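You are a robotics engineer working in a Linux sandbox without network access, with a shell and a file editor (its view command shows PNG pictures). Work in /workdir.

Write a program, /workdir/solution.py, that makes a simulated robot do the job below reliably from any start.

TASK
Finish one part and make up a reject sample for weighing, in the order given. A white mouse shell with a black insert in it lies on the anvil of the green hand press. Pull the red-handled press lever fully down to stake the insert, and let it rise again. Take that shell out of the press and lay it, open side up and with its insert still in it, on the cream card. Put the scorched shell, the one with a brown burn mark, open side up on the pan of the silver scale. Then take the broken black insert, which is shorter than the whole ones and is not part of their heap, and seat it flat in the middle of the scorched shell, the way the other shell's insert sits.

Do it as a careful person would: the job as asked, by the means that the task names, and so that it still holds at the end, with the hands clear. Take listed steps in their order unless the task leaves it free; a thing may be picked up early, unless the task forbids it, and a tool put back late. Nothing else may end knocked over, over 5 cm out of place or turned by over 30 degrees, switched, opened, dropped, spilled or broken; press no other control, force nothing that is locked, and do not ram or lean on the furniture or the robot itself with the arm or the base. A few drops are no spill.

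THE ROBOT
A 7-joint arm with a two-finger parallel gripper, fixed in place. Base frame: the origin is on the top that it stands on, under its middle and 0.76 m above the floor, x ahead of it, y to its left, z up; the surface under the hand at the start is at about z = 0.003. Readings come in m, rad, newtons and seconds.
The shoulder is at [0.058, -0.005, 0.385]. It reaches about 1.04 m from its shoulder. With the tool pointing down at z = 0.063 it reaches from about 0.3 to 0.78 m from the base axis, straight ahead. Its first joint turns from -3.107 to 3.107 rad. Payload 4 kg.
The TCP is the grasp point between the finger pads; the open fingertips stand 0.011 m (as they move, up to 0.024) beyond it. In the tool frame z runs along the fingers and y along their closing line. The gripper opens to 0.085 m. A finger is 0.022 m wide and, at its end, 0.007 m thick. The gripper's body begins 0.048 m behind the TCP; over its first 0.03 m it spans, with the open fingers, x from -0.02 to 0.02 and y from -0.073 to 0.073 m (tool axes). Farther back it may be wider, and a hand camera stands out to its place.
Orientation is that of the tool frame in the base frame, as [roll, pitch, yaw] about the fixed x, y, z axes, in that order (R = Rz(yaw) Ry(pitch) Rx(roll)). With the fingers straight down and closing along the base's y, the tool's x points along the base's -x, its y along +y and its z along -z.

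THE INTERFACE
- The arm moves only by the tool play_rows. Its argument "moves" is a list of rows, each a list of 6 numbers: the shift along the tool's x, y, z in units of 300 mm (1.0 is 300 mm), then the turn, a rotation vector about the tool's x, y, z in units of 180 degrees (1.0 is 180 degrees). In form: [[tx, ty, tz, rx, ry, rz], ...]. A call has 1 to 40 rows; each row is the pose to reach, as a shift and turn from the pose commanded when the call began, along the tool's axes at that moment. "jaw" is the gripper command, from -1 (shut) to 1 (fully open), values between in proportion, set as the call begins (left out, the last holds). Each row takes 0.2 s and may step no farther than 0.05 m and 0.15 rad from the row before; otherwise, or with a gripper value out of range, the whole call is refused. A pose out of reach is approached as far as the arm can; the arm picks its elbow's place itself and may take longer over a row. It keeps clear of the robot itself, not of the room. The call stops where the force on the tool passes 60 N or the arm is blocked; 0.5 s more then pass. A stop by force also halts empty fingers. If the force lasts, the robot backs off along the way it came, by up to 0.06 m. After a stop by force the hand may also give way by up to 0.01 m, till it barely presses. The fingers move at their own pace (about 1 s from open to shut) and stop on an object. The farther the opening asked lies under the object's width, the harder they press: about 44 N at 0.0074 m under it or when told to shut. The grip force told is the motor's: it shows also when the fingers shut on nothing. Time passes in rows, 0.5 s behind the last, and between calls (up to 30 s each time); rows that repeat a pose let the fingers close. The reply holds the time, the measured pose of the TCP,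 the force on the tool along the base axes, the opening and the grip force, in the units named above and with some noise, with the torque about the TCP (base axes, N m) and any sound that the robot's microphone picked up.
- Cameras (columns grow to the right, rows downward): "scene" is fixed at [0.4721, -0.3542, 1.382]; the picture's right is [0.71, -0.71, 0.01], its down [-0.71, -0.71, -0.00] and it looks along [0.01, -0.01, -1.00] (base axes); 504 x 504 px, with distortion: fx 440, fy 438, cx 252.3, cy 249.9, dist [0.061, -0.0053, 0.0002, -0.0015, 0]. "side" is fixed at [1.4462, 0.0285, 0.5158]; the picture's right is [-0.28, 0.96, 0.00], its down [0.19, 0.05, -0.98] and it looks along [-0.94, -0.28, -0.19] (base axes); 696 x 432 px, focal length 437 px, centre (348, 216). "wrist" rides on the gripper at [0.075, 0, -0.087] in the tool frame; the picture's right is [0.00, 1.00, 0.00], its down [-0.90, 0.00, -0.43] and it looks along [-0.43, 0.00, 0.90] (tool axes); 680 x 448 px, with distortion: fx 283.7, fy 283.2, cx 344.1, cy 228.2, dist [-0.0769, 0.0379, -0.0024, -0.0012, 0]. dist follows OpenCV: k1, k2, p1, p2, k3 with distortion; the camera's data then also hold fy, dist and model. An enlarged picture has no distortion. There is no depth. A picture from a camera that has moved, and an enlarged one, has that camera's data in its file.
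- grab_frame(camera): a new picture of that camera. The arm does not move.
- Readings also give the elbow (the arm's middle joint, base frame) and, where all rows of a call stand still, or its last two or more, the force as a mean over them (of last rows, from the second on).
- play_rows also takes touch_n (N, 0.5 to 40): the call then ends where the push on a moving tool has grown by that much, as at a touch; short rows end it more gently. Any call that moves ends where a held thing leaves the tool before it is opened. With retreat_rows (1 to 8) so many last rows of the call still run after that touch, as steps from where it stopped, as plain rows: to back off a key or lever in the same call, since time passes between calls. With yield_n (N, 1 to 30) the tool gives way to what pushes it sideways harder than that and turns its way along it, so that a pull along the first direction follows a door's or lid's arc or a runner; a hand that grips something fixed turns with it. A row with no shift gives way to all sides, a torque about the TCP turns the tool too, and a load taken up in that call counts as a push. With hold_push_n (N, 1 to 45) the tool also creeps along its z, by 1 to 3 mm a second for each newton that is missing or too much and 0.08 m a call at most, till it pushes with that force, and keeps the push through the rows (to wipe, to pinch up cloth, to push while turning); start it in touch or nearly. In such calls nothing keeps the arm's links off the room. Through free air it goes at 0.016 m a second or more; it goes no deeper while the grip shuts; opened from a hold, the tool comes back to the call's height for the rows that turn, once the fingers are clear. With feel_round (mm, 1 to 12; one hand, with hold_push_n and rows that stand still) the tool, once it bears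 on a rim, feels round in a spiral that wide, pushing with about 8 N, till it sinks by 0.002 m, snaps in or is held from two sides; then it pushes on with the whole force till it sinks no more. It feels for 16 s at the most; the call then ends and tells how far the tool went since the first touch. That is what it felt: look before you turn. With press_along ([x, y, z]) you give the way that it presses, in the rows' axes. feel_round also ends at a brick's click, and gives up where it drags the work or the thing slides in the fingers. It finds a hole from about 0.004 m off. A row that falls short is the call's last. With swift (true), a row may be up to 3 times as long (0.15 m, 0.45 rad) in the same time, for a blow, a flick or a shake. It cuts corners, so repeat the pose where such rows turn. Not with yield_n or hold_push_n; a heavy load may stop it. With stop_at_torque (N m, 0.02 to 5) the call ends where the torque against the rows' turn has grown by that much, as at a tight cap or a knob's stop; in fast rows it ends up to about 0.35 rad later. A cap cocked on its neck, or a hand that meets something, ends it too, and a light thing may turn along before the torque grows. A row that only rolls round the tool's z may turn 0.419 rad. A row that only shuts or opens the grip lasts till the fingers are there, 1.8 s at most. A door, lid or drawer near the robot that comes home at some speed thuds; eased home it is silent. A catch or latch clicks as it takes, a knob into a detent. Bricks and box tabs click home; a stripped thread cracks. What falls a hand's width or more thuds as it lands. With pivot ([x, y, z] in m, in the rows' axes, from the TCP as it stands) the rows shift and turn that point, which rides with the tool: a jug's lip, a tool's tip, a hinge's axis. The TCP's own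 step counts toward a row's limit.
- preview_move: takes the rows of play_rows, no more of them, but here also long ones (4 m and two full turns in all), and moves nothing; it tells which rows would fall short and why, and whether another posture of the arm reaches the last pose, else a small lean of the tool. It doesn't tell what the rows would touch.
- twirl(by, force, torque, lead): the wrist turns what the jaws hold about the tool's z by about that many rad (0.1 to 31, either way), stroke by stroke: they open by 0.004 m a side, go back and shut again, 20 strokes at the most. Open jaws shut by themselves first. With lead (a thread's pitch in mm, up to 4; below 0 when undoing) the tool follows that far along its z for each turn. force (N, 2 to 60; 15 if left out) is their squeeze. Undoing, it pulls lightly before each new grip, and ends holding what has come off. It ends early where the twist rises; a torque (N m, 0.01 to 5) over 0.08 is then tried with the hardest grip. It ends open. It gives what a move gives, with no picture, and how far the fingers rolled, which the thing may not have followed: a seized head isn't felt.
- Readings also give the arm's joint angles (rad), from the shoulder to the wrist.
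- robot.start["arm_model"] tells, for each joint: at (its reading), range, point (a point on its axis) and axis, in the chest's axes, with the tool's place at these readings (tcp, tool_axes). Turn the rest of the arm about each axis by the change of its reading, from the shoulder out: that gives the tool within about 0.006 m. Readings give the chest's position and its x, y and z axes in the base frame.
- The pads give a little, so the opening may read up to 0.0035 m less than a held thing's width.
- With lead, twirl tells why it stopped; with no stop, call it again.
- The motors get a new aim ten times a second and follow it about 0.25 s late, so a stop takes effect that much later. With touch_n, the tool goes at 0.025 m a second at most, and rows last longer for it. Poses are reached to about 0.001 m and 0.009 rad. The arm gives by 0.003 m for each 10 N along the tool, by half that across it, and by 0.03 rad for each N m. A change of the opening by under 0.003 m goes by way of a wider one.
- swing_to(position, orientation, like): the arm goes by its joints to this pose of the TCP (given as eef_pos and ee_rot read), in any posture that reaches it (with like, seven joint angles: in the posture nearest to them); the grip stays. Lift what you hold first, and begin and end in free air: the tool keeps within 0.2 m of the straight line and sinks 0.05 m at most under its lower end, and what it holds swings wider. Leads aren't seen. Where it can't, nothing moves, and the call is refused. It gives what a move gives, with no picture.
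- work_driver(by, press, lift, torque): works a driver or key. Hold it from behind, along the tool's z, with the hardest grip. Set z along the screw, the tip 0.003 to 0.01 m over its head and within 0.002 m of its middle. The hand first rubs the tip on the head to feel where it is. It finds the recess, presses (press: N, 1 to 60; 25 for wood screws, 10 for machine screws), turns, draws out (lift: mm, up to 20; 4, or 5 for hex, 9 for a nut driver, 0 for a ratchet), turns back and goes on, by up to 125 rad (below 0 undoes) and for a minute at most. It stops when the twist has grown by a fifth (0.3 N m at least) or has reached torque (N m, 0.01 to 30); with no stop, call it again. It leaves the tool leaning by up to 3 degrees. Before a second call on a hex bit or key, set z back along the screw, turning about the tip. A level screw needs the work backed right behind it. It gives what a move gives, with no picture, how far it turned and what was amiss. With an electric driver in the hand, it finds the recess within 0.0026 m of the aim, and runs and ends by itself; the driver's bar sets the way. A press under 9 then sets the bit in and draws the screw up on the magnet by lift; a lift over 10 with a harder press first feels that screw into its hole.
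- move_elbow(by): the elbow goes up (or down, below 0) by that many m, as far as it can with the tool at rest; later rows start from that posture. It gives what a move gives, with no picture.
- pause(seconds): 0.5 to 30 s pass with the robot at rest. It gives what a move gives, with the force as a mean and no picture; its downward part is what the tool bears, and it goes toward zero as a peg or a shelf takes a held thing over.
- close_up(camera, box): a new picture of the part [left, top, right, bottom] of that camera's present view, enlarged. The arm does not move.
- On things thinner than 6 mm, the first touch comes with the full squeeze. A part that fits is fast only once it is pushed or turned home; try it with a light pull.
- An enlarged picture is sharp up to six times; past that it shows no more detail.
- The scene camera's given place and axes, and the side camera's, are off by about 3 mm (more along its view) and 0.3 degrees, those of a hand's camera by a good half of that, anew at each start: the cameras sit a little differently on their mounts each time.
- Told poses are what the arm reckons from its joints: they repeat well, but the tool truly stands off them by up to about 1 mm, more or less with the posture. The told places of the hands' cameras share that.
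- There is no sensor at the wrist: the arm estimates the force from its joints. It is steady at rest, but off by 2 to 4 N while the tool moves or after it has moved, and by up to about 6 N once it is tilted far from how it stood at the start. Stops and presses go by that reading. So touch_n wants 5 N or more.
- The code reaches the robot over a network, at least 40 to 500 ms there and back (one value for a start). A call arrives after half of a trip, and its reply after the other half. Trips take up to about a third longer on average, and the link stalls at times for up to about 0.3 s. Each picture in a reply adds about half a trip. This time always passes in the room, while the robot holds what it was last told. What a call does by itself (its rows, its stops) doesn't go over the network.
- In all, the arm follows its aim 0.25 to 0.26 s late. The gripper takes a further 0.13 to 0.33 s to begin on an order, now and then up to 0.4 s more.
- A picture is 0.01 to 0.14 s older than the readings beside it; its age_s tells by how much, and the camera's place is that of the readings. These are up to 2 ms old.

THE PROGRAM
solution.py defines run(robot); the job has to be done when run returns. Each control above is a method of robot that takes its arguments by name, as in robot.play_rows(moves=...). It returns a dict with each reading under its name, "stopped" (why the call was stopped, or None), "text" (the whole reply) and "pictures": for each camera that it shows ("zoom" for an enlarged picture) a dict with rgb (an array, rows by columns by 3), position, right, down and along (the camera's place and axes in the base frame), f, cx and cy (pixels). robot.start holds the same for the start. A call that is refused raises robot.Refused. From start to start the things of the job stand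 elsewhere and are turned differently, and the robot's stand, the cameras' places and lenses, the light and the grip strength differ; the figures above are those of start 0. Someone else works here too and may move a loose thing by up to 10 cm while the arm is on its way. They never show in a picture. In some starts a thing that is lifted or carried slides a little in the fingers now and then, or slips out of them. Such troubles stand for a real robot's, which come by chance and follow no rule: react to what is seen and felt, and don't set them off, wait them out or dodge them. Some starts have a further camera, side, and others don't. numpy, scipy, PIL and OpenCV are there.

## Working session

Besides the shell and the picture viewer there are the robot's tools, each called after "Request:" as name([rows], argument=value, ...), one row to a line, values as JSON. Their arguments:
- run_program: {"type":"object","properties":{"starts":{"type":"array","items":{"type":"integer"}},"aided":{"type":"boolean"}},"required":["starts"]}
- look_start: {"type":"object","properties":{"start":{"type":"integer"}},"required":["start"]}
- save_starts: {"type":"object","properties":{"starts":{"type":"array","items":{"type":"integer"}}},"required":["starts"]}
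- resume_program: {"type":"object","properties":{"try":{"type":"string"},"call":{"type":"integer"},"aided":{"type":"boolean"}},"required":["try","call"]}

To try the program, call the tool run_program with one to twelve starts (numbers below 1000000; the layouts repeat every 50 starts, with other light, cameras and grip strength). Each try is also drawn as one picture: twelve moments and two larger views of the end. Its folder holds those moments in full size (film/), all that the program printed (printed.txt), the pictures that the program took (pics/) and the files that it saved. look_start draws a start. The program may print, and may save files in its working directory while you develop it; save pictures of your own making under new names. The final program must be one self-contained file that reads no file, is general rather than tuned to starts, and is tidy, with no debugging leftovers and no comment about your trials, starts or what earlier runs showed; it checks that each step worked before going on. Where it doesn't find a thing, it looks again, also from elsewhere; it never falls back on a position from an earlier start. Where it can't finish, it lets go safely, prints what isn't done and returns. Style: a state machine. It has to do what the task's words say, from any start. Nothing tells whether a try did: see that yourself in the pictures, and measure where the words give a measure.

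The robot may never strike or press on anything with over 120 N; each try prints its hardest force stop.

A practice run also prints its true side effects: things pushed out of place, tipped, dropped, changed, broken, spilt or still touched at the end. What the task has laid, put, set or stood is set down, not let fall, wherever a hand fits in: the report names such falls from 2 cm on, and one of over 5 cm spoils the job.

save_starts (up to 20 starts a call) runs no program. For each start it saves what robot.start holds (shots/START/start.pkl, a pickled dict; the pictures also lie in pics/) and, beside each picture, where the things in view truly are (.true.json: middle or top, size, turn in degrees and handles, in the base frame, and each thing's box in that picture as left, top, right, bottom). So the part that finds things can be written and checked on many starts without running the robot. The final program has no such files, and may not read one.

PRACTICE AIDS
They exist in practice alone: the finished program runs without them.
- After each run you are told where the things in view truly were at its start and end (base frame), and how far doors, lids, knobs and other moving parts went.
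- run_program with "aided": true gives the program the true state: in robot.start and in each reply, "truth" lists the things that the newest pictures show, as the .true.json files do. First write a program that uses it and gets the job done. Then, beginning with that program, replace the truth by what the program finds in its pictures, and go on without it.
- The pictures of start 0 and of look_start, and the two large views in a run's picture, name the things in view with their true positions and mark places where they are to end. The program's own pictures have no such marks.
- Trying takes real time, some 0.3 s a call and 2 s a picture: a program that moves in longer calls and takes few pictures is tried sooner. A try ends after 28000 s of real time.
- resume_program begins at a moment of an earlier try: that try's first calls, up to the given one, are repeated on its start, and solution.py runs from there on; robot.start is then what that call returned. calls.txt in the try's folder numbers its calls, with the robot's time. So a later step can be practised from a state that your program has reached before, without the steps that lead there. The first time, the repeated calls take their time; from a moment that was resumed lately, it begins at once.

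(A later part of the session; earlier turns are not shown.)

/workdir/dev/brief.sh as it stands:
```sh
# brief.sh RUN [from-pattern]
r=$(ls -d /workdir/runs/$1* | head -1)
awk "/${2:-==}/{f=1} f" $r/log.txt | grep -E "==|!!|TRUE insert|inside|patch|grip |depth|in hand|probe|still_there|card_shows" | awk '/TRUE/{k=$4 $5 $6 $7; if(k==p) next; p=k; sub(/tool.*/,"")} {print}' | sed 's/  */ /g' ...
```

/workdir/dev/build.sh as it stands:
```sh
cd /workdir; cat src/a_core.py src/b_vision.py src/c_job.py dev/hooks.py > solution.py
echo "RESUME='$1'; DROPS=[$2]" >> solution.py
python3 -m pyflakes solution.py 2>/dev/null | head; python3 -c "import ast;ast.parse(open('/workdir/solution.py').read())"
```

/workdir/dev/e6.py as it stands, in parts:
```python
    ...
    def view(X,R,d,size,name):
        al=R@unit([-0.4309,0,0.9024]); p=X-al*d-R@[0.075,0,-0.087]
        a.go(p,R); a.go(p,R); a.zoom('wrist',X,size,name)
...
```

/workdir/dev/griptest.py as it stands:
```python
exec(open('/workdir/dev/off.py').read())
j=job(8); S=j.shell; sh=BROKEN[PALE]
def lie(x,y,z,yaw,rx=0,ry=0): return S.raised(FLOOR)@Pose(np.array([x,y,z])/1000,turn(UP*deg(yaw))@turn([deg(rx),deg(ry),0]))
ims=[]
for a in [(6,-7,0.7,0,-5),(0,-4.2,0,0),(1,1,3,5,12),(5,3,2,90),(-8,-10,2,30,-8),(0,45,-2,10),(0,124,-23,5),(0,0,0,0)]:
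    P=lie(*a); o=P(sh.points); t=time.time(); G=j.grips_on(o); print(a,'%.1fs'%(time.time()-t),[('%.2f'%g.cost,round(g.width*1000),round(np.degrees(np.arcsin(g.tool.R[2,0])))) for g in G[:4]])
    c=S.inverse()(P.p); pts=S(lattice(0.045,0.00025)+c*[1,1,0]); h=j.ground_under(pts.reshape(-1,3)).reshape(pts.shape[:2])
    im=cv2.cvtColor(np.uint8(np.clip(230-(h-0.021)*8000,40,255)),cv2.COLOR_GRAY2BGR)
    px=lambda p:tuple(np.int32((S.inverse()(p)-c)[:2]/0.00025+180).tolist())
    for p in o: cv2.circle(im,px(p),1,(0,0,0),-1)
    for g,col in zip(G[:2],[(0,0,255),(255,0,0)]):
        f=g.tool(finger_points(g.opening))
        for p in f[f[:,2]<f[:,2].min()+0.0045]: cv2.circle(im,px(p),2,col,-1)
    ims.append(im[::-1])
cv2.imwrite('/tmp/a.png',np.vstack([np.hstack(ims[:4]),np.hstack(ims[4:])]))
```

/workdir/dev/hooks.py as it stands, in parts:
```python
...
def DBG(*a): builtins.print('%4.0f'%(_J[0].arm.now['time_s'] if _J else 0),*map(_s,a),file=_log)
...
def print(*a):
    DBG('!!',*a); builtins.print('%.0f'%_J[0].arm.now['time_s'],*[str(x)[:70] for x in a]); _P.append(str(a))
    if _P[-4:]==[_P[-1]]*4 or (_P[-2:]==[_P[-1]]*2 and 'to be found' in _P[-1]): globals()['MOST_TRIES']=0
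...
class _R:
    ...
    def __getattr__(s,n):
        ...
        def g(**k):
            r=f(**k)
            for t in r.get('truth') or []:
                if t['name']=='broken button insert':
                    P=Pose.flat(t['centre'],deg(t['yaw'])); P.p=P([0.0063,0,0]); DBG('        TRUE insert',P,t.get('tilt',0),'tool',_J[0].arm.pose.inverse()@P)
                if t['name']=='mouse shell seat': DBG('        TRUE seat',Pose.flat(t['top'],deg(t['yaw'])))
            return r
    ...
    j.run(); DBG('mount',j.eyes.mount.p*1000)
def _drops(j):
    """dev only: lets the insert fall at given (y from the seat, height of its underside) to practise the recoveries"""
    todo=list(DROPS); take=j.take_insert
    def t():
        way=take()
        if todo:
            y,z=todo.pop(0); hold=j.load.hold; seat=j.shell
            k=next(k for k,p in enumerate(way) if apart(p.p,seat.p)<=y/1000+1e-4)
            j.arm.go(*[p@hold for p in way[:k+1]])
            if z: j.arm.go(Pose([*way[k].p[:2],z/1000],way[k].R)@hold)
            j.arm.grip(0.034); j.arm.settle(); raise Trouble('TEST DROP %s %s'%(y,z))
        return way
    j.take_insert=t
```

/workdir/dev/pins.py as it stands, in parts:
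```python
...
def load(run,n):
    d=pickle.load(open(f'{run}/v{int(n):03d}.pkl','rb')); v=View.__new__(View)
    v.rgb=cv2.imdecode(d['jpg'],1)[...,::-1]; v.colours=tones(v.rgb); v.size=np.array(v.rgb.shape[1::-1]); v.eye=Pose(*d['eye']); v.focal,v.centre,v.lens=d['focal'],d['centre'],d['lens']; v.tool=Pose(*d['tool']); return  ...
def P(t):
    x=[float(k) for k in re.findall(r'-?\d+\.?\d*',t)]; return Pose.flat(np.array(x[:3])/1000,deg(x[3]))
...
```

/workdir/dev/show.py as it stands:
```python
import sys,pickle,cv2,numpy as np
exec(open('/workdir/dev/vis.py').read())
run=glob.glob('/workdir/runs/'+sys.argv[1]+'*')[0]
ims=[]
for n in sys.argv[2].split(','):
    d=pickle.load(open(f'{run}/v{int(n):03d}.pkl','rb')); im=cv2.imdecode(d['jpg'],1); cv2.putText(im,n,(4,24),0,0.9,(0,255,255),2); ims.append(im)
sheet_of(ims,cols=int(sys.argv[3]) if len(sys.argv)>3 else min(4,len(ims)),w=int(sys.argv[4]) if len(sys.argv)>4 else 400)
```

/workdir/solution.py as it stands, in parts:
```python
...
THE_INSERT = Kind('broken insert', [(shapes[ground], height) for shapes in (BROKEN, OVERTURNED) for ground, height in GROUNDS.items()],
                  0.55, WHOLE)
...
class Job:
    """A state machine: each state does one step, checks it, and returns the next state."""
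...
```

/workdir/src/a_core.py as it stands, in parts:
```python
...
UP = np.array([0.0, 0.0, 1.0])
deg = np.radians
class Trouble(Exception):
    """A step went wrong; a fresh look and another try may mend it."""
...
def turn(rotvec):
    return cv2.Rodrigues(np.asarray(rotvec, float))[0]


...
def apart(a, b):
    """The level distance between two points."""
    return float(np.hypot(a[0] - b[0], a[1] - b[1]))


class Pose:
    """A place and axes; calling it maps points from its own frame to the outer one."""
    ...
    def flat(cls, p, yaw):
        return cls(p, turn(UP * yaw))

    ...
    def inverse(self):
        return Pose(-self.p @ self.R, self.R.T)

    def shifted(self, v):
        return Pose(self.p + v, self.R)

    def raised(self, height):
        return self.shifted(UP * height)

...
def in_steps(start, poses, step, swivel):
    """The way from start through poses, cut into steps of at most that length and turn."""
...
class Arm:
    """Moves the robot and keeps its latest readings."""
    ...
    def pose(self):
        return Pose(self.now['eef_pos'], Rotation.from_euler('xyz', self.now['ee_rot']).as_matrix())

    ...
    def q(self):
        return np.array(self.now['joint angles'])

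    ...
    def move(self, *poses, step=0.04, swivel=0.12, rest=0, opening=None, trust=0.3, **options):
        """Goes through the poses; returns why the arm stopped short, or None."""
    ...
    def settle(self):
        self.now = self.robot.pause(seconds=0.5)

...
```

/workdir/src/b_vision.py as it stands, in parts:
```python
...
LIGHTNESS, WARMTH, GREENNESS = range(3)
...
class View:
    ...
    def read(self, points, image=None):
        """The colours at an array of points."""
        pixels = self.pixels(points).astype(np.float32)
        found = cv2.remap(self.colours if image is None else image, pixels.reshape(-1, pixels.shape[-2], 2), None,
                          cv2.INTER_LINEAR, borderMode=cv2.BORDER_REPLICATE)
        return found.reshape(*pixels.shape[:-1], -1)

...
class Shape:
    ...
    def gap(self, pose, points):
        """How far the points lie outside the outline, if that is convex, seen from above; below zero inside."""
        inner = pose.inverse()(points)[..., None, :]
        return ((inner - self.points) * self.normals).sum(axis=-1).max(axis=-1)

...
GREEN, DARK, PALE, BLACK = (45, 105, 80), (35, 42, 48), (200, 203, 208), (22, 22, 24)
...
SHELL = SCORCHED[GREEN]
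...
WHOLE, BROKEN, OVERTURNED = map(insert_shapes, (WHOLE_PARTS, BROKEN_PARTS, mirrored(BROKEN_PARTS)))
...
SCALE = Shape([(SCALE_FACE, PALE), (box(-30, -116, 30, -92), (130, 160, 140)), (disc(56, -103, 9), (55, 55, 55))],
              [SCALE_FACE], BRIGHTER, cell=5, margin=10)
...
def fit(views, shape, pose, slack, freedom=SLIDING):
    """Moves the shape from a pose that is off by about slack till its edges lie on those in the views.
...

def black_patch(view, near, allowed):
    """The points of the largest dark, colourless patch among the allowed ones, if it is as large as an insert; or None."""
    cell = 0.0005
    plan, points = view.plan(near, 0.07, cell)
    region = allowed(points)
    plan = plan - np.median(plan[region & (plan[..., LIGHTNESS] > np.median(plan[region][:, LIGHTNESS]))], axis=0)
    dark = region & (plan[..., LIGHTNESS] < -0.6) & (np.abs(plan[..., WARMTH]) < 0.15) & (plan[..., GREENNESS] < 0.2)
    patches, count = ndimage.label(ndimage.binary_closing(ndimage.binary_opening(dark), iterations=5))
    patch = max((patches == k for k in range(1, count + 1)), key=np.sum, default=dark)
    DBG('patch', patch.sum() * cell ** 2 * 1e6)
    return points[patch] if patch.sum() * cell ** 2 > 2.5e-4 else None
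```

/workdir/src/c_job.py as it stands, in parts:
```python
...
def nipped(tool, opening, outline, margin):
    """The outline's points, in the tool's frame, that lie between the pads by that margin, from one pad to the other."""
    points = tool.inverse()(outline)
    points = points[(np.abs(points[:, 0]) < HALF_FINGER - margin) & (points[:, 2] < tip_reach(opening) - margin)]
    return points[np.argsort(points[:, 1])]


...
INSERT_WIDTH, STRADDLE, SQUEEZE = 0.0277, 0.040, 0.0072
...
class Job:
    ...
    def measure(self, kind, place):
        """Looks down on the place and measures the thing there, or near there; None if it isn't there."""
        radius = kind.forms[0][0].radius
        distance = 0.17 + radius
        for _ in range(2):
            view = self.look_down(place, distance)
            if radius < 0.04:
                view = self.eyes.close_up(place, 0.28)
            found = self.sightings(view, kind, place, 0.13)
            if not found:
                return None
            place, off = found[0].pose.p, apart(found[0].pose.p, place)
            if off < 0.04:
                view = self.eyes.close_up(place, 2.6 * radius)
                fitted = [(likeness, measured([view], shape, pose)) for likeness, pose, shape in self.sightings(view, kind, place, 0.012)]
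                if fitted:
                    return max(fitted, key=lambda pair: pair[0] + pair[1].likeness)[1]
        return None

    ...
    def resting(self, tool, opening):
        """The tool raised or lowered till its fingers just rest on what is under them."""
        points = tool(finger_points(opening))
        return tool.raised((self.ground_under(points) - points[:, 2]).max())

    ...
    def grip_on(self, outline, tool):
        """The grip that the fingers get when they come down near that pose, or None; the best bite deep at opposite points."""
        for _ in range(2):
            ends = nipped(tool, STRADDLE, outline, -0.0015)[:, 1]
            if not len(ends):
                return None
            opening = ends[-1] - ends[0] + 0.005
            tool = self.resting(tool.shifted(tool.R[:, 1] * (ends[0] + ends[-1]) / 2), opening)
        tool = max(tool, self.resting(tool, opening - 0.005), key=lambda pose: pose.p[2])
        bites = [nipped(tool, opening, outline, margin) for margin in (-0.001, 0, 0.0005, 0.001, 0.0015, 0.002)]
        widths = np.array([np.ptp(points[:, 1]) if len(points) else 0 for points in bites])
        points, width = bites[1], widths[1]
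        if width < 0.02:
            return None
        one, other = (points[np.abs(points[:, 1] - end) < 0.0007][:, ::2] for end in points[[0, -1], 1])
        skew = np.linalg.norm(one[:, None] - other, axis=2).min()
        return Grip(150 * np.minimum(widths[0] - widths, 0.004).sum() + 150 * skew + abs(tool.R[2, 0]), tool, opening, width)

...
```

View /tmp/a.png

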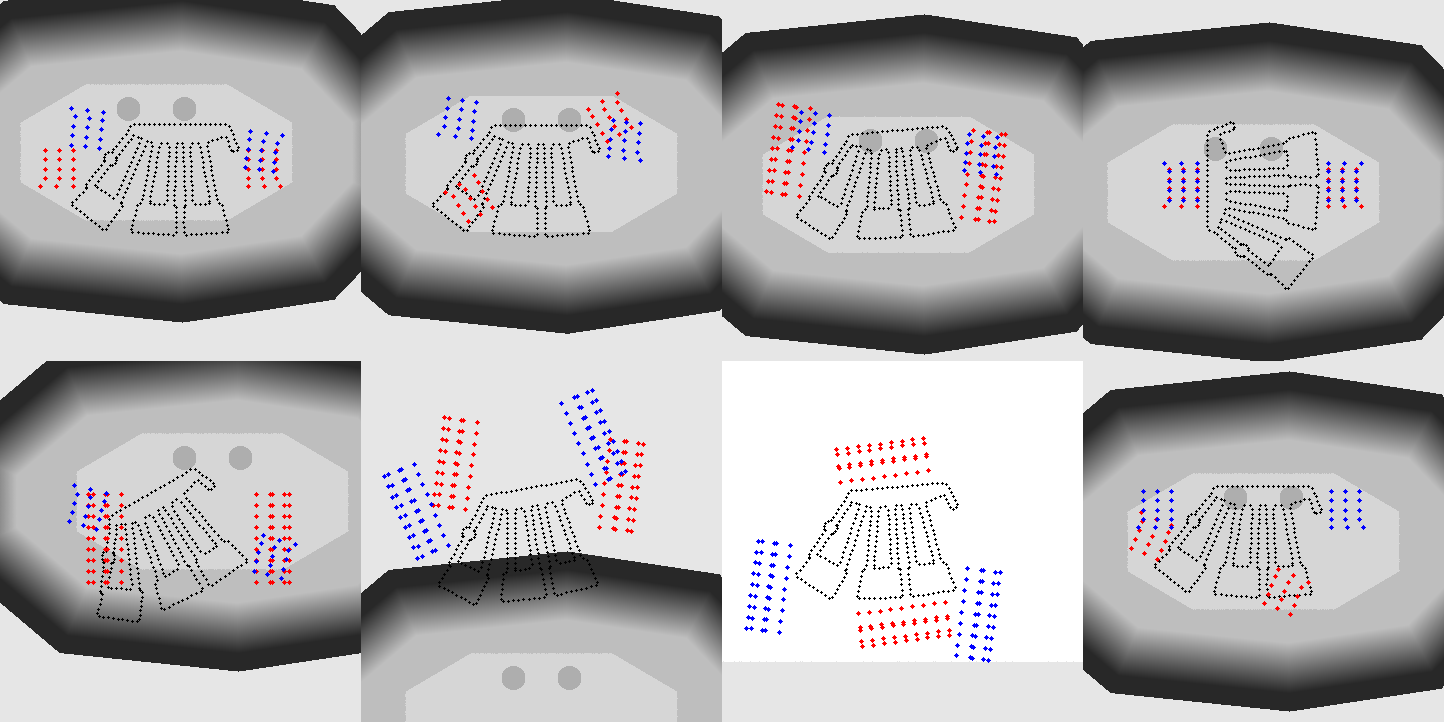

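```bash
cd /workdir && python3 - <<'E'
p='src/c_job.py'; s=open(p).read()
def sub(a,b):
    global s
    assert s.count(a)==1,(s.count(a),a); s=s.replace(a,b)
def cut(a,b,new):
    global s
    i=s.index(a); j=s.index(b,i); s=s[:i]+new+s[j:]
cut("        for _ in range(2):\n            ends = nipped","        bites = [","""        opening = STRADDLE
        for _ in range(3):
            ends = nipped(tool, opening, outline, -0.001)[:, 1]
            if not len(ends):
                return None
            if abs(ends[0] + ends[-1]) < 0.002 and abs(opening - np.ptp(ends) - 0.005) < 0.002:
                break
            opening = np.ptp(ends) + 0.005
            tool = self.resting(tool.shifted(tool.R[:, 1] * (ends[0] + ends[-1]) / 2), opening)
        else:
            return None
        tool = max((self.resting(tool, opening - less) for less in (0, 0.006)), key=lambda pose: pose.p[2])
""")
open(p,'w').write(s)
p='dev/hooks.py'; s=open(p).read()
cut("def _drops(j):","    j.take_insert=t\n",'''def _drops(j):
    """dev only: lets the load fall to practise the recoveries. (kind, distance from its goal in mm[, height of its foot, dx, dyaw])"""
    todo=list(DROPS); move=Arm.move; state=[None]
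    for n in ('seat_insert','weigh_shell','lay_part','lay_aside','turn_over','fetch_insert'):
        def w(f,n):
            def g(): state[0]=n; return f()
            g.__name__=n; return g
        setattr(j,n,w(getattr(j,n),n))
    def m(s,*p,**k):
        if todo and j.load and state[0]=={'i':'seat_insert','s':'weigh_shell','p':'lay_part'}[todo[0][0]] and 'touch_n' not in k:
            kind,d,*more=todo[0]; hold=j.load.hold; goal={'i':j.shell,'s':j.scale,'p':j.card}[kind]
            way=in_steps(s.aim,p,0.002,0.1); n=next((n for n,q in enumerate(way) if apart((q@hold.inverse()).p,goal.p)<=d/1000+0.0015),None)
            if n is not None:
                todo.pop(0); move(s,*way[:n+1][::-1][::6][::-1])
                if more:
                    z,dx,dyaw=more; q=way[n]@hold.inverse()
                    move(s,Pose([*(q.p+goal.R[:,0]*dx/1000)[:2],z/1000],turn(UP*deg(dyaw))@q.R)@hold)
                move(s,s.aim,rest=3,opening=s.opening+(0.006 if kind=='i' else 0.012)); s.settle(); raise Trouble('TEST DROP %s %s %s'%(kind,d,more))
        return move(s,*p,**k)
    Arm.move=m
''')
s=s.replace("    j.take_insert=t\n","")
s=s.replace("""                if t['name']=='mouse shell seat':""","""                if t['name'] in ('mouse shell','scorched mouse shell') and t.get('tilt',0)>2: DBG('        TRUE tilted',t['name'],t['centre'],t['yaw'],t['tilt'])
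                if t['name']=='mouse shell seat':""")
open(p,'w').write(s)
E
sed -i 's/TRUE insert|inside/TRUE insert|TRUE tilted|inside/' dev/brief.sh; python3 dev/griptest.py; sh dev/build.sh 021_start8 "('i',25),('i',12),('i',0),('i',0,50,8,40)"
```

```text
(6, -7, 0.7, 0, -5) 4.8s [('1.87', 32, 30), ('2.47', 37, 0), ('2.75', 27, -30), ('3.01', 25, 0)]
(0, -4.2, 0, 0) 5.6s [('1.73', 28, 30), ('2.03', 28, -30), ('2.30', 26, 30), ('2.48', 38, 30)]
(1, 1, 3, 5, 12) 8.6s [('1.49', 35, 0), ('1.59', 34, 30), ('1.76', 34, -30), ('1.78', 26, -30)]
(5, 3, 2, 90) 6.3s [('0.71', 28, 30), ('0.71', 28, -30), ('1.31', 30, 0), ('1.44', 31, -30)]
(-8, -10, 2, 30, -8) 5.1s [('2.01', 36, -30), ('2.06', 36, 0), ('2.65', 36, 30), ('2.70', 23, 30)]
(0, 45, -2, 10) 3.9s [('0.88', 28, 0), ('1.09', 33, 0), ('1.73', 28, 30), ('2.80', 26, -30)]
(0, 124, -23, 5) 8.3s [('0.21', 28, 0), ('0.60', 40, 0), ('0.69', 44, 0), ('0.70', 36, 0)]
(0, 0, 0, 0) 6.2s [('1.84', 34, 30), ('2.54', 34, 30), ('2.79', 28, -30), ('3.00', 26, 0)]
```

Request:
resume_program(try="021_start8", call=78, aided=true)

```text
start 8: the program ran to its end; ended at 711 s after 305 calls; force stops 0; side effects: none; picture: runs/027_start8/film.png
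truly, at the start (base frame, m): press lever middle [0.642, -0.661, 0.364], turned to -0.0 degrees (shut 0.0, open 110.0); mouse shell middle [0.572, -0.63, 0.129], turned -49.0 degrees; batch card middle [0.389, -0.488, 0.003], turned -45.0 degrees; scorched mouse shell middle [0.665, -0.212, 0.014], turned -45.0 degrees; bench scale pan top [0.529, -0.334, 0.021], turned -45.0 degrees; broken button insert middle [0.561, -0.13, 0.002], turned 86.0 degrees; mouse shell seat top [0.665, -0.212, 0.002], turned -45.0 degrees
truly, at the end (base frame, m): press lever middle [0.642, -0.661, 0.364], turned to -0.0 degrees (shut 0.0, open 110.0); mouse shell middle [0.39, -0.488, 0.018], turned -45.0 degrees; batch card middle [0.389, -0.488, 0.003], turned -45.0 degrees; scorched mouse shell middle [0.532, -0.329, 0.035], turned -41.0 degrees; bench scale pan top [0.529, -0.334, 0.021], turned -45.0 degrees; broken button insert middle [0.527, -0.325, 0.025], turned -39.0 degrees; mouse shell seat top [0.532, -0.329, 0.023], turned -41.0 degrees; button insert middle [0.38, -0.272, 0.03], turned -126.0 degrees; button insert middle [0.375, -0.259, 0.034], turned -145.0 degrees; button insert middle [0.364, -0.279, 0.024], turned 72.0 degrees; button insert middle [0.299, -0.335, 0.026], turned -131.0 degrees; button insert middle [0.384, -0.259, 0.023], turned -120.0 degrees; button insert middle [0.304, -0.334, 0.022], turned 105.0 degrees; button insert middle [0.355, -0.291, 0.014], turned -127.0 degrees; press ram middle [0.579, -0.625, 0.274], slid to 0.0 (shut 0.0, open 0.031); button insert middle [0.392, -0.27, 0.015], turned -115.0 degrees
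truly, parts that move: press lever turns from 0 (shut) to 110 (open) degrees: -0 at the start, -0 to -0 on the way, -0 at the end; bench scale tare button slides from 0 (shut) to 2 (open) mm: -0 at the start, -0 to -0 on the way, -0 at the end; press ram slides from 0 (shut) to 31 (open) mm: 0 at the start, 0 to 0 on the way, 0 at the end
239 seat_insert: TEST DROP i 25 []
271 fetch_insert: the fingers did not get the insert
442 seat_insert: the fingers did not get the insert
510 seat_insert: TEST DROP i 12 []
546 fetch_insert: the fingers did not get the insert
611 the pins do not show
685 seat_insert: TEST DROP i 0 []
711 Done.
```

```bash
cd /workdir && sh dev/brief.sh 027_start8 "TEST DROP" | grep -v "stand_clear" | cut -c1-100 | head -100
```

```text
 239 !! seat_insert: TEST DROP i 25 []
 244 == check_insert
 247 TRUE insert <523.7 -339.2 27.0 y-42.0 t0.0> 173 
 247 still_there scorched shell <529.6 -335.7 21.0 y-44.5 t0.0> -> True
 251 inside 0.9701 False <0.3 -6.9 2.3 y-176.8 t3.3>
 251 == fetch_insert
 251 grip 1.535 <-4.3 -2.4 27.3 y74.5 t0.0> 0.04884 0.04384
 251 grip 1.807 <-8.9 -6.2 29.9 y82.0 t30.0> 0.04168 0.03582
 251 grip 1.831 <-8.2 -0.7 29.8 y89.5 t30.0> 0.04231 0.03598
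 251 grip 2.269 <-6.3 -2.9 27.8 y104.5 t0.0> 0.04466 0.03966
 263 grip chosen 1.535
 268 depth -0.5524
 271 !! fetch_insert: the fingers did not get the insert
 276 == check_insert
 282 TRUE insert <521.1 -338.8 27.0 y-49.0 t0.0> 172 
 282 still_there scorched shell <529.6 -335.7 21.0 y-44.5 t0.0> -> True
 286 inside 0.9665 False <-1.5 -8.5 1.8 y176.2 t4.8>
 286 == fetch_insert
 286 grip 1.887 <-4.4 -1.1 27.3 y67.0 t0.0> 0.04885 0.04385
 286 grip 2.353 <-10.5 -6.6 29.9 y74.5 t30.0> 0.0416 0.03582
 286 grip 2.55 <-8.7 -4.2 30.3 y89.5 t30.0> 0.03825 0.03227
 286 grip 2.904 <-5.1 -12.7 30.7 y104.5 t30.0> 0.04 0.02896
 300 grip chosen 2.353
 304 depth -0.9228
 307 == lay_aside
 321 == check_insert
 329 TRUE insert <647.2 -217.4 2.0 y-59.0 t0.0> 180 
 329 still_there scorched shell <529.6 -335.7 21.0 y-44.5 t0.0> -> True
 333 patch 22.75
 350 == turn_over
 373 depth 0.8858
 393 == check_insert
 401 TRUE insert <648.5 -226.3 2.0 y-95.0 t0.0> 0 
 401 still_there scorched shell <529.7 -334.5 21.0 y-44.1 t0.0> -> True
 405 patch 2
 422 == seat_insert
 433 TRUE tilted mouse shell [0.459 -0.02 0.014] -152 177
 438 depth 0.6583
 442 !! seat_insert: the fingers did not get the insert
 446 == check_insert
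 452 TRUE insert <663.3 -285.3 2.0 y-96.0 t0.0> 0 
 452 still_there scorched shell <529.3 -334.2 21.0 y-44.5 t0.0> -> True
 456 patch 2
 479 == seat_insert
 496 depth 0.7583
 504 TRUE insert <577.6 -285.3 56.0 y-43.0 t0.0> 1 
 504 still_there scorched shell <529.1 -334.2 21.0 y-44.5 t0.0> -> True
 510 !! seat_insert: TEST DROP i 12 []
 515 == check_insert
 517 TRUE insert <533.6 -332.9 28.0 y-27.0 t0.0> 12 
 517 still_there scorched shell <529.1 -334.2 21.0 y-44.5 t0.0> -> True
 522 inside 0.9824 True <4.5 4.7 4.0 y17.6 t12.3>
 522 == fetch_insert
 522 grip 0.8213 <3.4 4.0 27.6 y74.5 t30.0> 0.04104 0.03604
 522 grip 0.8213 <1.8 -1.8 27.6 y74.5 t30.0> 0.04104 0.03604
 522 grip 0.8682 <1.3 5.7 28.1 y89.5 t0.0> 0.04254 0.03742
 522 grip 1.157 <-0.1 -2.6 27.3 y97.0 t30.0> 0.04464 0.03964
 539 grip chosen 0.8213
 543 depth 0.9822
 546 !! fetch_insert: the fingers did not get the insert
 551 == check_insert
 560 TRUE insert <538.3 -332.1 29.0 y-1.0 t0.0> 4 
 560 still_there scorched shell <529.1 -334.2 21.0 y-44.5 t0.0> -> True
 564 inside 0.9701 True <6.3 8.5 4.8 y43.2 t4.4>
 564 == fetch_insert
 564 grip 0.1264 <6.0 0.4 28.3 y89.5 t0.0> 0.04066 0.03566
 564 grip 0.526 <-2.4 -3.3 29.3 y59.5 t0.0> 0.03436 0.02919
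 564 grip 0.6264 <6.0 -1.4 27.7 y89.5 t30.0> 0.04066 0.03566
 564 grip 0.6264 <6.1 9.7 27.7 y89.5 t30.0> 0.04066 0.03566
 577 grip chosen 0.1264
 581 depth -0.4695
 584 == lay_aside
 597 == check_insert
 604 TRUE insert <647.3 -218.2 2.0 y-2.0 t0.0> 0 
 604 still_there scorched shell <529.1 -334.2 21.0 y-44.5 t0.0> -> True
 608 patch 10.5
 611 !! the pins do not show
 611 == check_shell
 625 == check_insert
 634 still_there scorched shell <531.7 -331.2 21.0 y-40.2 t0.0> -> True
 638 patch 7.25
 655 == seat_insert
 672 depth 0.5583
 680 TRUE insert <581.8 -278.1 57.0 y-41.0 t0.0> 2 
 680 still_there scorched shell <533.4 -330.6 21.0 y-40.6 t0.0> -> True
 685 !! seat_insert: TEST DROP i 0 []
 690 == check_insert
 692 TRUE insert <531.9 -329.0 25.0 y-39.0 t0.0> 0 
 692 still_there scorched shell <533.4 -330.6 21.0 y-40.6 t0.0> -> True
 696 inside 0.9613 True <0.3 -0.1 0.6 y1.4 t1.5>
 696 == review
 703 card_shows view79 -> True
 705 still_there finished part <389.0 -489.3 4.0 y-44.1 t0.0> -> True
 706 still_there scorched shell <533.4 -330.6 21.0 y-40.6 t0.0> -> True
 711 !! Done.
```

```bash
cd /workdir && sh dev/build.sh 021_start8 "('i',62),('i',48),('i',40),('i',32),('i',90),('i',97)"
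```

```text
(no output)
```

Request:
resume_program(try="021_start8", call=78, aided=true)

```text
start 8: the program ran to its end; ended at 1832 s after 805 calls; force stops 0; side effects: none; picture: runs/028_start8/film.png
truly, at the start (base frame, m): press lever middle [0.642, -0.661, 0.364], turned to -0.0 degrees (shut 0.0, open 110.0); mouse shell middle [0.572, -0.63, 0.129], turned -49.0 degrees; batch card middle [0.389, -0.488, 0.003], turned -45.0 degrees; scorched mouse shell middle [0.665, -0.212, 0.014], turned -45.0 degrees; bench scale pan top [0.529, -0.334, 0.021], turned -45.0 degrees; broken button insert middle [0.561, -0.13, 0.002], turned 86.0 degrees; mouse shell seat top [0.665, -0.212, 0.002], turned -45.0 degrees
truly, at the end (base frame, m): press lever middle [0.642, -0.661, 0.364], turned to -0.0 degrees (shut 0.0, open 110.0); mouse shell middle [0.39, -0.488, 0.018], turned -45.0 degrees; batch card middle [0.389, -0.488, 0.003], turned -45.0 degrees; scorched mouse shell middle [0.526, -0.334, 0.035], turned -41.0 degrees; bench scale pan top [0.529, -0.334, 0.021], turned -45.0 degrees; broken button insert middle [0.521, -0.33, 0.025], turned -41.0 degrees; mouse shell seat top [0.526, -0.334, 0.023], turned -41.0 degrees; button insert middle [0.38, -0.272, 0.03], turned -126.0 degrees; button insert middle [0.375, -0.259, 0.034], turned -145.0 degrees; button insert middle [0.364, -0.279, 0.024], turned 72.0 degrees; button insert middle [0.299, -0.335, 0.026], turned -131.0 degrees; button insert middle [0.384, -0.259, 0.023], turned -120.0 degrees; button insert middle [0.304, -0.334, 0.022], turned 105.0 degrees; button insert middle [0.355, -0.291, 0.014], turned -127.0 degrees; button insert middle [0.392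, -0.27, 0.015], turned -115.0 degrees; button insert middle [0.389, -0.252, 0.02], turned -11.0 degrees
truly, parts that move: press lever turns from 0 (shut) to 110 (open) degrees: -0 at the start, -0 to -0 on the way, -0 at the end; bench scale tare button slides from 0 (shut) to 2 (open) mm: -0 at the start, -0 to -0 on the way, -0 at the end; press ram slides from 0 (shut) to 31 (open) mm: 0 at the start, 0 to 0 on the way, 0 at the end
239 seat_insert: TEST DROP i 62 []
349 seat_insert: the fingers did not get the insert
413 seat_insert: TEST DROP i 48 []
465 fetch_insert: it slipped out of the fingers
654 seat_insert: TEST DROP i 40 []
850 seat_insert: TEST DROP i 32 []
889 lay_aside: it slipped out of the fingers
993 seat_insert: TEST DROP i 90 []
1642 check_insert: the broken insert is not to be found
1729 seat_insert: TEST DROP i 97 []
1832 Done.
```

```bash
cd /workdir && cat > dev/b2.sh <<'E'
sh /workdir/dev/brief.sh $1 "${2:-TEST DROP}" | grep -vE "stand_clear|-> True|== check_insert|^ [0-9]+ grip [0-9]|TRUE tilted mouse shell .* 17[0-9]" | awk '$2=="patch" && $3<100 {next} {print}' | cut -c1-100
E
sh dev/b2.sh 028_start8 | head -90
```

```text
 239 !! seat_insert: TEST DROP i 62 []
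 247 TRUE insert <576.0 -289.8 23.0 y-50.0 t0.0> 0 
 269 == fetch_insert
 285 grip chosen 0.6036
 289 depth -0.309
 292 == lay_aside
 309 TRUE insert <647.0 -221.8 2.0 y-50.0 t0.0> 0 
 330 == seat_insert
 346 depth 0.4583
 349 !! seat_insert: the fingers did not get the insert
 357 TRUE insert <662.0 -280.8 2.0 y-50.0 t0.0> 0 
 385 == seat_insert
 401 depth 0.5583
 409 TRUE insert <577.5 -285.4 55.0 y-44.0 t0.0> 0 
 413 !! seat_insert: TEST DROP i 48 []
 421 TRUE insert <567.8 -278.5 23.0 y-23.0 t0.0> 180 
 443 == fetch_insert
 458 grip chosen 0.3985
 462 depth -0.5506
 465 !! fetch_insert: it slipped out of the fingers
 473 TRUE insert <558.3 -279.2 23.0 y7.0 t0.0> 180 
 495 == fetch_insert
 510 grip chosen 0.2612
 514 depth -0.08711
 517 == lay_aside
 534 TRUE insert <644.9 -219.7 2.0 y21.0 t0.0> 180 
 555 == turn_over
 578 depth -0.1142
 603 TRUE insert <644.5 -227.1 2.0 y-104.0 t0.0> 0 
 624 == seat_insert
 640 depth 0.5583
 649 TRUE insert <575.8 -285.1 56.0 y-41.0 t0.0> 1 
 654 !! seat_insert: TEST DROP i 40 []
 661 TRUE insert <573.8 -293.0 23.0 y-40.0 t0.0> 180 
 684 == fetch_insert
 699 grip chosen 0.6413
 704 depth -0.5094
 707 == lay_aside
 725 TRUE insert <646.9 -219.0 2.0 y-39.0 t0.0> 180 
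 748 == turn_over
 770 depth 0.5858
 798 TRUE insert <645.4 -227.1 2.0 y-105.0 t0.0> 0 
 819 == seat_insert
 836 depth 0.5583
 845 TRUE insert <576.8 -285.1 56.0 y-41.0 t0.0> 1 
 850 !! seat_insert: TEST DROP i 32 []
 858 TRUE insert <534.4 -341.3 28.0 y-57.0 t0.0> 13 
 862 inside 0.9718 True <9.6 1.1 3.2 y-16.0 t14.6>
 862 == fetch_insert
 880 grip chosen 1.545
 885 depth 0.9996
 887 == lay_aside
 889 !! lay_aside: it slipped out of the fingers
 902 TRUE insert <523.0 -334.9 27.0 y-18.0 t0.0> 6 
 906 inside 0.9384 True <-3.4 -2.0 2.6 y23.0 t8.1>
 906 == fetch_insert
 919 grip chosen 0.211
 924 depth -0.4286
 927 == lay_aside
 946 TRUE insert <645.1 -219.5 2.0 y-14.0 t0.0> 0 
 967 == seat_insert
 984 depth 0.3583
 993 !! seat_insert: TEST DROP i 90 []
1001 TRUE insert <590.8 -271.0 23.0 y-40.0 t0.0> 0 
1642 !! check_insert: the broken insert is not to be found
1704 == seat_insert
1722 depth 0.1583
1729 !! seat_insert: TEST DROP i 97 []
1736 TRUE insert <589.8 -271.1 23.0 y-41.0 t0.0> 0 
1758 == seat_insert
1775 depth 0.2583
1781 TRUE insert <577.8 -282.1 56.0 y-41.0 t0.0> 0 
1787 TRUE insert <523.8 -333.1 37.0 y-41.0 t0.0> 0 
1787 in hand <-1.0 -0.2 24.7 y-0.3 t0.2> 0.7458 0.9077
1798 probe [0.0, 0.0, 0.0] <0.0 0.3 4.2 y-0.2 t0.2> 0.0519
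1805 probe [0.9, 0.0, 0.0] <0.8 0.3 2.4 y-0.2 t0.1> 0.0501
1814 TRUE insert <525.8 -334.1 25.0 y-41.0 t0.0> 0 
1818 inside 0.9613 True <1.2 0.4 0.5 y-0.5 t1.9>
1818 == review
1832 !! Done.
```

```bash
cd /workdir && awk '/ 993 !!/{f=1} f' runs/028_start8/log.txt | grep -E "sightings|fit.*(BROKEN|OVER)" | sed -n 5,12p | cut -c1-190; awk '/1642 !!/{f=1} f' runs/028_start8/log.txt | grep -E "sightings" | head -8 | cut -c1-190; n=$(awk '/ 993 !!/{f=1} f' runs/028_start8/log.txt | grep -E "sightings" | head -1 | grep -oE "view[0-9]+" | tr -d a-z); python3 dev/show.py 028_start8 $n 1 700
```

```text
1018    sightings view123 broken insert [0.5901, -0.2725, 0.0] 0.13 -> [(0.56 <536.8 -396.0 21.0 y97.5 t0.0> OVERTURNEDp) (0.55 <590.1 -273.8 21.0 y-45.0 t0.0> BROKENp)]
1026    sightings view125 broken insert [0.5368, -0.396, 0.021] 0.13 -> [(0.64 <590.1 -273.8 21.0 y-45.0 t0.0> BROKENp)]
1032    sightings view127 broken insert [0.5901, -0.2725, 0.0] 0.15 -> [(0.57 <513.4 -412.9 21.0 y-45.0 t0.0> BROKENp) (0.56 <579.7 -277.7 21.0 y-45.0 t0.0> BROKENp) (0.56 <512.1 -412.9 21.0
1038    sightings view128 broken insert [0.3101, -0.2725, 0.0] 0.15 -> []
1043    sightings view129 broken insert [0.8701, -0.2725, 0.0] 0.15 -> []
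1048    sightings view130 broken insert [0.5901, 0.0075, 0.0] 0.15 -> []
1053    sightings view131 broken insert [0.5901, -0.5525, 0.0] 0.15 -> [(0.57 <512.1 -412.1 21.0 y-45.0 t0.0> BROKENp) (0.57 <501.7 -408.2 21.0 y15.0 t0.0> OVERTURNEDp)]
1059    sightings view132 broken insert [0.3101, 0.0075, 0.0] 0.15 -> []
1700    sightings view237 broken insert [0.5901, -0.2725, 0.0] 0.13 -> [(0.56 <590.1 -273.8 21.0 y-45.0 t0.0> BROKENp) (0.56 <536.8 -396.0 21.0 y97.5 t0.0> OVERTURNEDp)]
1704    sightings view238 broken insert [0.5901, -0.2738, 0.021] 0.012 -> [(0.63 <590.1 -273.8 21.0 y-45.0 t0.0> BROKENp)]
1754    sightings view246 broken insert [0.5924, -0.273, 0.0] 0.13 -> [(0.56 <589.8 -274.3 21.0 y-45.0 t0.0> BROKENp) (0.55 <537.8 -395.2 21.0 y97.5 t0.0> OVERTURNEDp)]
1758    sightings view247 broken insert [0.5898, -0.2743, 0.021] 0.012 -> [(0.62 <589.8 -273.0 21.0 y-37.5 t0.0> BROKENp)]
```

View /tmp/a.png

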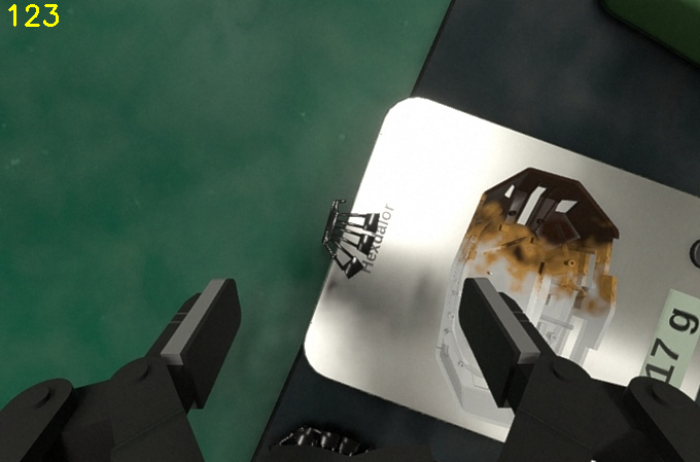

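```bash
cd /workdir && awk '/1642 !!/{f=1} f' runs/028_start8/log.txt | grep -E "fit.*(BROKEN|OVER)" | sed -n 5,6p | cut -c1-150; sh dev/build.sh 021_start8 "('i',100),('i',104),('i',108)"; echo "MOST_TRIES_OVERRIDE=1" >> solution.py; cat >> solution.py <<'E'
_loc=Job.likely_places
def _lp(s,kind):
    for n,p in enumerate(_loc(s,kind)):
        if kind is THE_INSERT and n>3: globals()['MOST_TRIES']=0; return
        yield p
Job.likely_places=_lp
E
```

```text
1704    fit [view238] BROKENp <590.1 -273.8 21.0 y-45.0 t0.0> 0.00156 -> [<590.9 -273.4 21.0 y-40.4 t0.0> 0.9648]
1716    fit [view240] BROKENp <590.9 -273.4 21.0 y-40.4 t0.0> 0.00156 -> [<592.5 -272.8 21.0 y-40.5 t0.0> 0.9718]
```

Request:
resume_program(try="021_start8", call=78, aided=true)

```text
start 8: the program ran to its end; ended at 1816 s after 844 calls; force stops 0; side effects: none; picture: runs/029_start8/film.png
truly, at the start (base frame, m): press lever middle [0.642, -0.661, 0.364], turned to -0.0 degrees (shut 0.0, open 110.0); mouse shell middle [0.572, -0.63, 0.129], turned -49.0 degrees; batch card middle [0.389, -0.488, 0.003], turned -45.0 degrees; scorched mouse shell middle [0.665, -0.212, 0.014], turned -45.0 degrees; bench scale pan top [0.529, -0.334, 0.021], turned -45.0 degrees; broken button insert middle [0.561, -0.13, 0.002], turned 86.0 degrees; mouse shell seat top [0.665, -0.212, 0.002], turned -45.0 degrees
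truly, at the end (base frame, m): press lever middle [0.642, -0.661, 0.364], turned to -0.0 degrees (shut 0.0, open 110.0); mouse shell middle [0.39, -0.488, 0.018], turned -45.0 degrees; batch card middle [0.389, -0.488, 0.003], turned -45.0 degrees; scorched mouse shell middle [0.529, -0.335, 0.035], turned -44.0 degrees; bench scale pan top [0.529, -0.334, 0.021], turned -45.0 degrees; broken button insert middle [0.596, -0.258, 0.013], turned -45.0 degrees; mouse shell seat top [0.529, -0.335, 0.023], turned -44.0 degrees
truly, parts that move: press lever turns from 0 (shut) to 110 (open) degrees: -0 at the start, -0 to -0 on the way, -0 at the end; bench scale tare button slides from 0 (shut) to 2 (open) mm: -0 at the start, -0 to -0 on the way, -0 at the end; press ram slides from 0 (shut) to 31 (open) mm: 0 at the start, 0 to 0 on the way, 0 at the end
236 seat_insert: TEST DROP i 100 []
1022 check_insert: the broken insert is not to be found
1805 check_insert: the broken insert is not to be found
1816 Not done: seating the broken insert, the last check
```

```bash
cd /workdir && sh dev/b2.sh 029_start8 | head -50;  awk '/TEST DROP/{f=1} f' runs/029_start8/log.txt | grep -E "sightings.*insert" | head -20 | cut -c1-170
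```

```text
 236 !! seat_insert: TEST DROP i 100 []
 244 TRUE insert <600.5 -262.5 13.0 y-45.0 t0.0> 55 
1022 !! check_insert: the broken insert is not to be found
1805 !! check_insert: the broken insert is not to be found
1816 !! Not done: seating the broken insert, the last check
 261    sightings view20 broken insert [0.6003, -0.2637, 0.0] 0.13 -> []
 266    sightings view22 broken insert [0.6003, -0.2637, 0.0] 0.15 -> [(0.60 <518.4 -300.1 21.0 y-37.5 t0.0> BROKENp) (0.55 <522.3 -301.4 21.0 y142.5 t0.0> OVERTURNEDp)]
 270    sightings view23 broken insert [0.6003, -0.5437, 0.0] 0.15 -> []
 274    sightings view24 broken insert [0.3203, -0.2637, 0.0] 0.15 -> []
 277    sightings view25 broken insert [0.8803, -0.2637, 0.0] 0.15 -> []
 281    sightings view26 broken insert [0.6003, 0.0163, 0.0] 0.15 -> []
 285    sightings view27 broken insert [0.3203, -0.5437, 0.0] 0.15 -> []
 289    sightings view28 broken insert [0.3203, 0.0163, 0.0] 0.15 -> []
 293    sightings view29 broken insert [0.8803, 0.0163, 0.0] 0.15 -> []
 297    sightings view30 broken insert [0.0403, -0.2637, 0.0] 0.15 -> []
 301    sightings view31 broken insert [0.6003, 0.2963, 0.0] 0.15 -> []
 305    sightings view32 broken insert [0.3203, -0.8237, 0.0] 0.15 -> []
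 309    sightings view33 broken insert [0.0403, -0.5437, 0.0] 0.15 -> []
 313    sightings view34 broken insert [0.3203, 0.2963, 0.0] 0.15 -> []
 317    sightings view35 broken insert [0.0403, -0.8237, 0.0] 0.15 -> []
 321    sightings view36 broken insert [-0.2397, -0.2637, 0.0] 0.15 -> []
 325    sightings view37 broken insert [-0.2397, -0.5437, 0.0] 0.15 -> []
 329    sightings view38 broken insert [-0.2397, -0.8237, 0.0] 0.15 -> []
 336    sightings view40 broken insert [0.5184, -0.3001, 0.021] 0.13 -> [(0.57 <545.7 -387.2 21.0 y7.5 t0.0> OVERTURNEDp)]
 343    sightings view42 broken insert [0.5457, -0.3872, 0.021] 0.13 -> []
```

```bash
cd /workdir && grep -m6 -E "still_there scorched|swing" <(awk '/TEST DROP/{f=1} f' runs/029_start8/log.txt) | cut -c1-120; python3 dev/show.py 029_start8 13,20 2 700
```

```text
 243      swing <519.0 -325.5 94.0 y-44.2 t0.0> [-0.66, 0.96, -0.08, 1.41, 0.09, 0.78, -0.22]
 244    still_there scorched shell <529.8 -335.9 21.0 y-44.2 t0.0> -> True
 259      swing <572.7 -251.6 87.1 y-23.7 t25.5> [-0.13, 0.92, 0.51, 1.9, -1.8, 0.39, 1.68]
 334      swing <492.3 -285.0 108.1 y-30.1 t25.5> [-0.22, 0.83, 0.55, 2.09, -1.97, 0.43, 1.91]
 341      swing <521.1 -369.7 108.1 y-35.4 t25.5> [-0.35, 0.9, 0.54, 1.84, -1.57, 0.4, 1.46]
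 348      swing <496.1 -286.3 108.1 y-30.0 t25.5> [-0.24, 0.82, 0.52, 2.08, -1.96, 0.41, 1.9]
```

View /tmp/a.png

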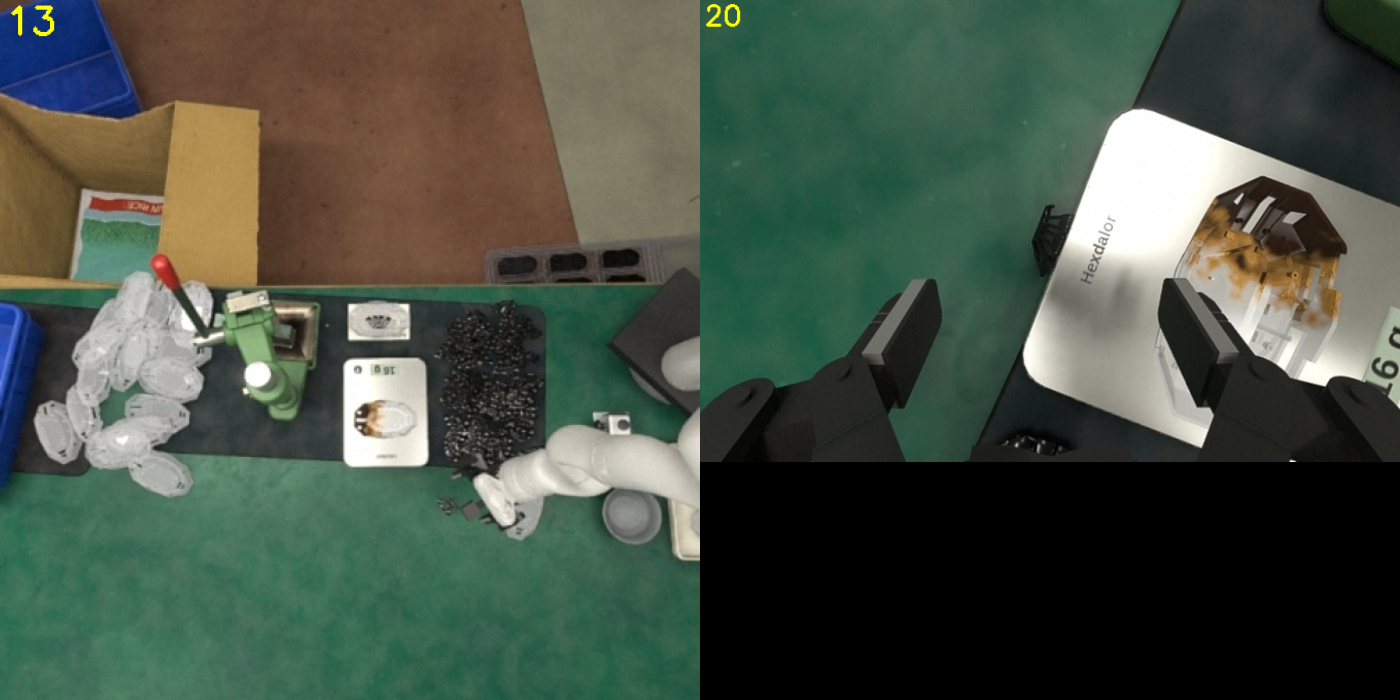

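```bash
cd /workdir && python3 - <<'E'
import sys; sys.argv=sys.argv[:1]
exec(open('/workdir/dev/pins.py').read())
S={'BROKEN':BROKEN,'OVERTURNED':OVERTURNED}; G={'g':GREEN,'p':PALE,'d':DARK}
T=[];F=[]
for run in sorted(glob.glob('/workdir/runs/02[6-9]_*')):
    tr=None; n=0; m=0
    for l in open(run+'/log.txt'):
        if 'TRUE insert' in l: tr=P(re.search(r'<[^>]*>',l)[0]); tilt=float(l.split('> ')[1].split()[0])
        if 'sightings' in l and 'broken insert' in l and ' 0.13 ->' in l and tr:
            for s,p,k,g in re.findall(r'\((\d\.\d+) (<[^>]*>) (BROKEN|OVERTURNED)([gpd])',l):
                p=P(p); true=apart(p.p,tr.p)<0.015 and (k=='BROKEN')==(tilt<90)
                if true and (n>1 or g=='d'): continue
                if not true and (m>10 or apart(p.p,tr.p)<0.015): continue
                n+=true; m+=not true
                v=load(run,re.search(r'view(\d+)',l)[1]); sh=fit([v],S[k][G[g]],p,0.00156)[1]
                (T if true else F).append((round(sh,2),float(s)))
print(sorted(T)[:8],len(T)); print(sorted(F)[::-1][:10],len(F))
E
```

```text
[(0.62, 0.69), (0.67, 0.72), (0.67, 0.72), (0.68, 0.74), (0.69, 0.72), (0.7, 0.7), (0.7, 0.7), (0.7, 0.72)] 25
[(0.44, 0.56), (0.42, 0.57), (0.42, 0.56), (0.42, 0.55), (0.41, 0.58), (0.4, 0.57), (0.38, 0.59), (0.38, 0.56), (0.37, 0.57), (0.34, 0.55)] 11
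```

```bash
cd /workdir && python3 - <<'E'
p='src/b_vision.py'; s=open(p).read()
def sub(a,b):
    global s
    assert s.count(a)==1,(s.count(a),a); s=s.replace(a,b)
def cut(a,b,new):
    global s
    i=s.index(a); j=s.index(b,i); s=s[:i]+new+s[j:]
s=s[:s.index("def black_patch(")]+'''def black_patch(view, near, allowed):
    """The points of the largest black patch among the allowed ones, if it is nearly as large as an insert; or None."""
    cell = 0.0007
    plan, points = view.plan(near, 0.08, cell)
    plan -= np.median(plan[plan[..., LIGHTNESS] >= np.percentile(plan[..., LIGHTNESS], 85)], axis=0)
    black = allowed(points) & (plan[..., LIGHTNESS] < -1.1) & (np.abs(plan[..., WARMTH]) < 0.2) & (plan[..., GREENNESS] < 0.25)
    patches, count = ndimage.label(ndimage.binary_closing(ndimage.binary_opening(black), iterations=4))
    patch = max((patches == k for k in range(1, count + 1)), key=np.sum, default=black)
    DBG('patch', patch.sum() * cell ** 2 * 1e6)
    return points[patch] if patch.sum() * cell ** 2 > 1.6e-4 else None
'''
open(p,'w').write(s)
E
cat > dev/patchtest.py <<'E'
import sys; sys.argv=sys.argv[:1]
exec(open('/workdir/dev/pins.py').read())
A=[]
def DBG(*a): A.append(round(a[1]))
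pos=[];neg=[];eneg=[];epos=[]
for run in sorted(glob.glob('/workdir/runs/02[1-9]_*')):
    L=open(run+'/log.txt').read().split('\n'); n=0; m=0; tr=None; scale=None
    for i,l in enumerate(L):
        if 'TRUE insert' in l: tr=P(re.search(r'<[^>]*>',l)[0])
        if re.search('fit.*SCALE',l): scale=P(re.findall(r'<[^>]*>',l)[-1])
        if 'still_there scorched' in l: shell=P(re.search(r'<[^>]*>',l)[0])
        if (' patch ' in l and n<2) or ' inside ' in l:
            v=load(run,re.search(r'view(\d+)',L[i-1])[1]); black_patch(v,shell.raised(0.008),lambda p:SHELL.gap(shell,p)<-0.002)
            (neg if ' patch ' in l else pos).append(A[-1]); n+=' patch ' in l
        if 'sightings' in l and 'broken insert' in l and ' 0.13 ->' in l and scale and tr and m<3:
            place=np.array(eval(re.search(r'insert (\[.*?\])',l)[1])); x,y,_=scale.inverse()(place)
            if abs(x)<0.1 and 0.06<y<0.16:
                m+=1; v=load(run,re.search(r'view(\d+)',l)[1])
                black_patch(v,scale@Pose.flat([x,0.092,-0.008],0),lambda p:np.all(np.abs(scale.inverse()(p)[...,:2]-[0,0.097])<[0.07,0.035],axis=-1))
                (epos if abs(scale.inverse()(tr.p)[1]-0.097)<0.025 else eneg).append((A[-1],round(scale.inverse()(tr.p)[1]*1000)))
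print('shell pos',sorted(pos)); print('shell neg',sorted(neg)[-10:],len(neg)); print('edge pos',epos); print('edge neg',sorted(eneg)[-10:])
E
python3 dev/patchtest.py
```

```text
Traceback (most recent call last):
  File "/workdir/dev/patchtest.py", line 13, in <module>
    v=load(run,re.search(r'view(\d+)',L[i-1])[1]); black_patch(v,shell.raised(0.008),lambda p:SHELL.gap(shell,p)<-0.002)
                                                                 ^^^^^
NameError: name 'shell' is not defined. Did you mean: 'sheet'?
```

```bash
cd /workdir && sed -i "s/02\[1-9\]_/02[6-9]_/" dev/patchtest.py && python3 dev/patchtest.py
```

```text
shell pos [365, 381, 409, 589, 592, 639, 680, 698, 709, 710, 714, 716]
shell neg [23, 26, 31, 44, 46, 61, 68, 83, 108, 120] 26
edge pos [(457, 113), (84, 113), (410, 87), (1041, 80), (1004, 81), (672, 103), (760, 103)]
edge neg [(335, 141), (357, 61), (495, 128), (595, 164), (654, 132), (672, 66), (733, 160), (907, 124), (980, 124), (992, 124)]
```

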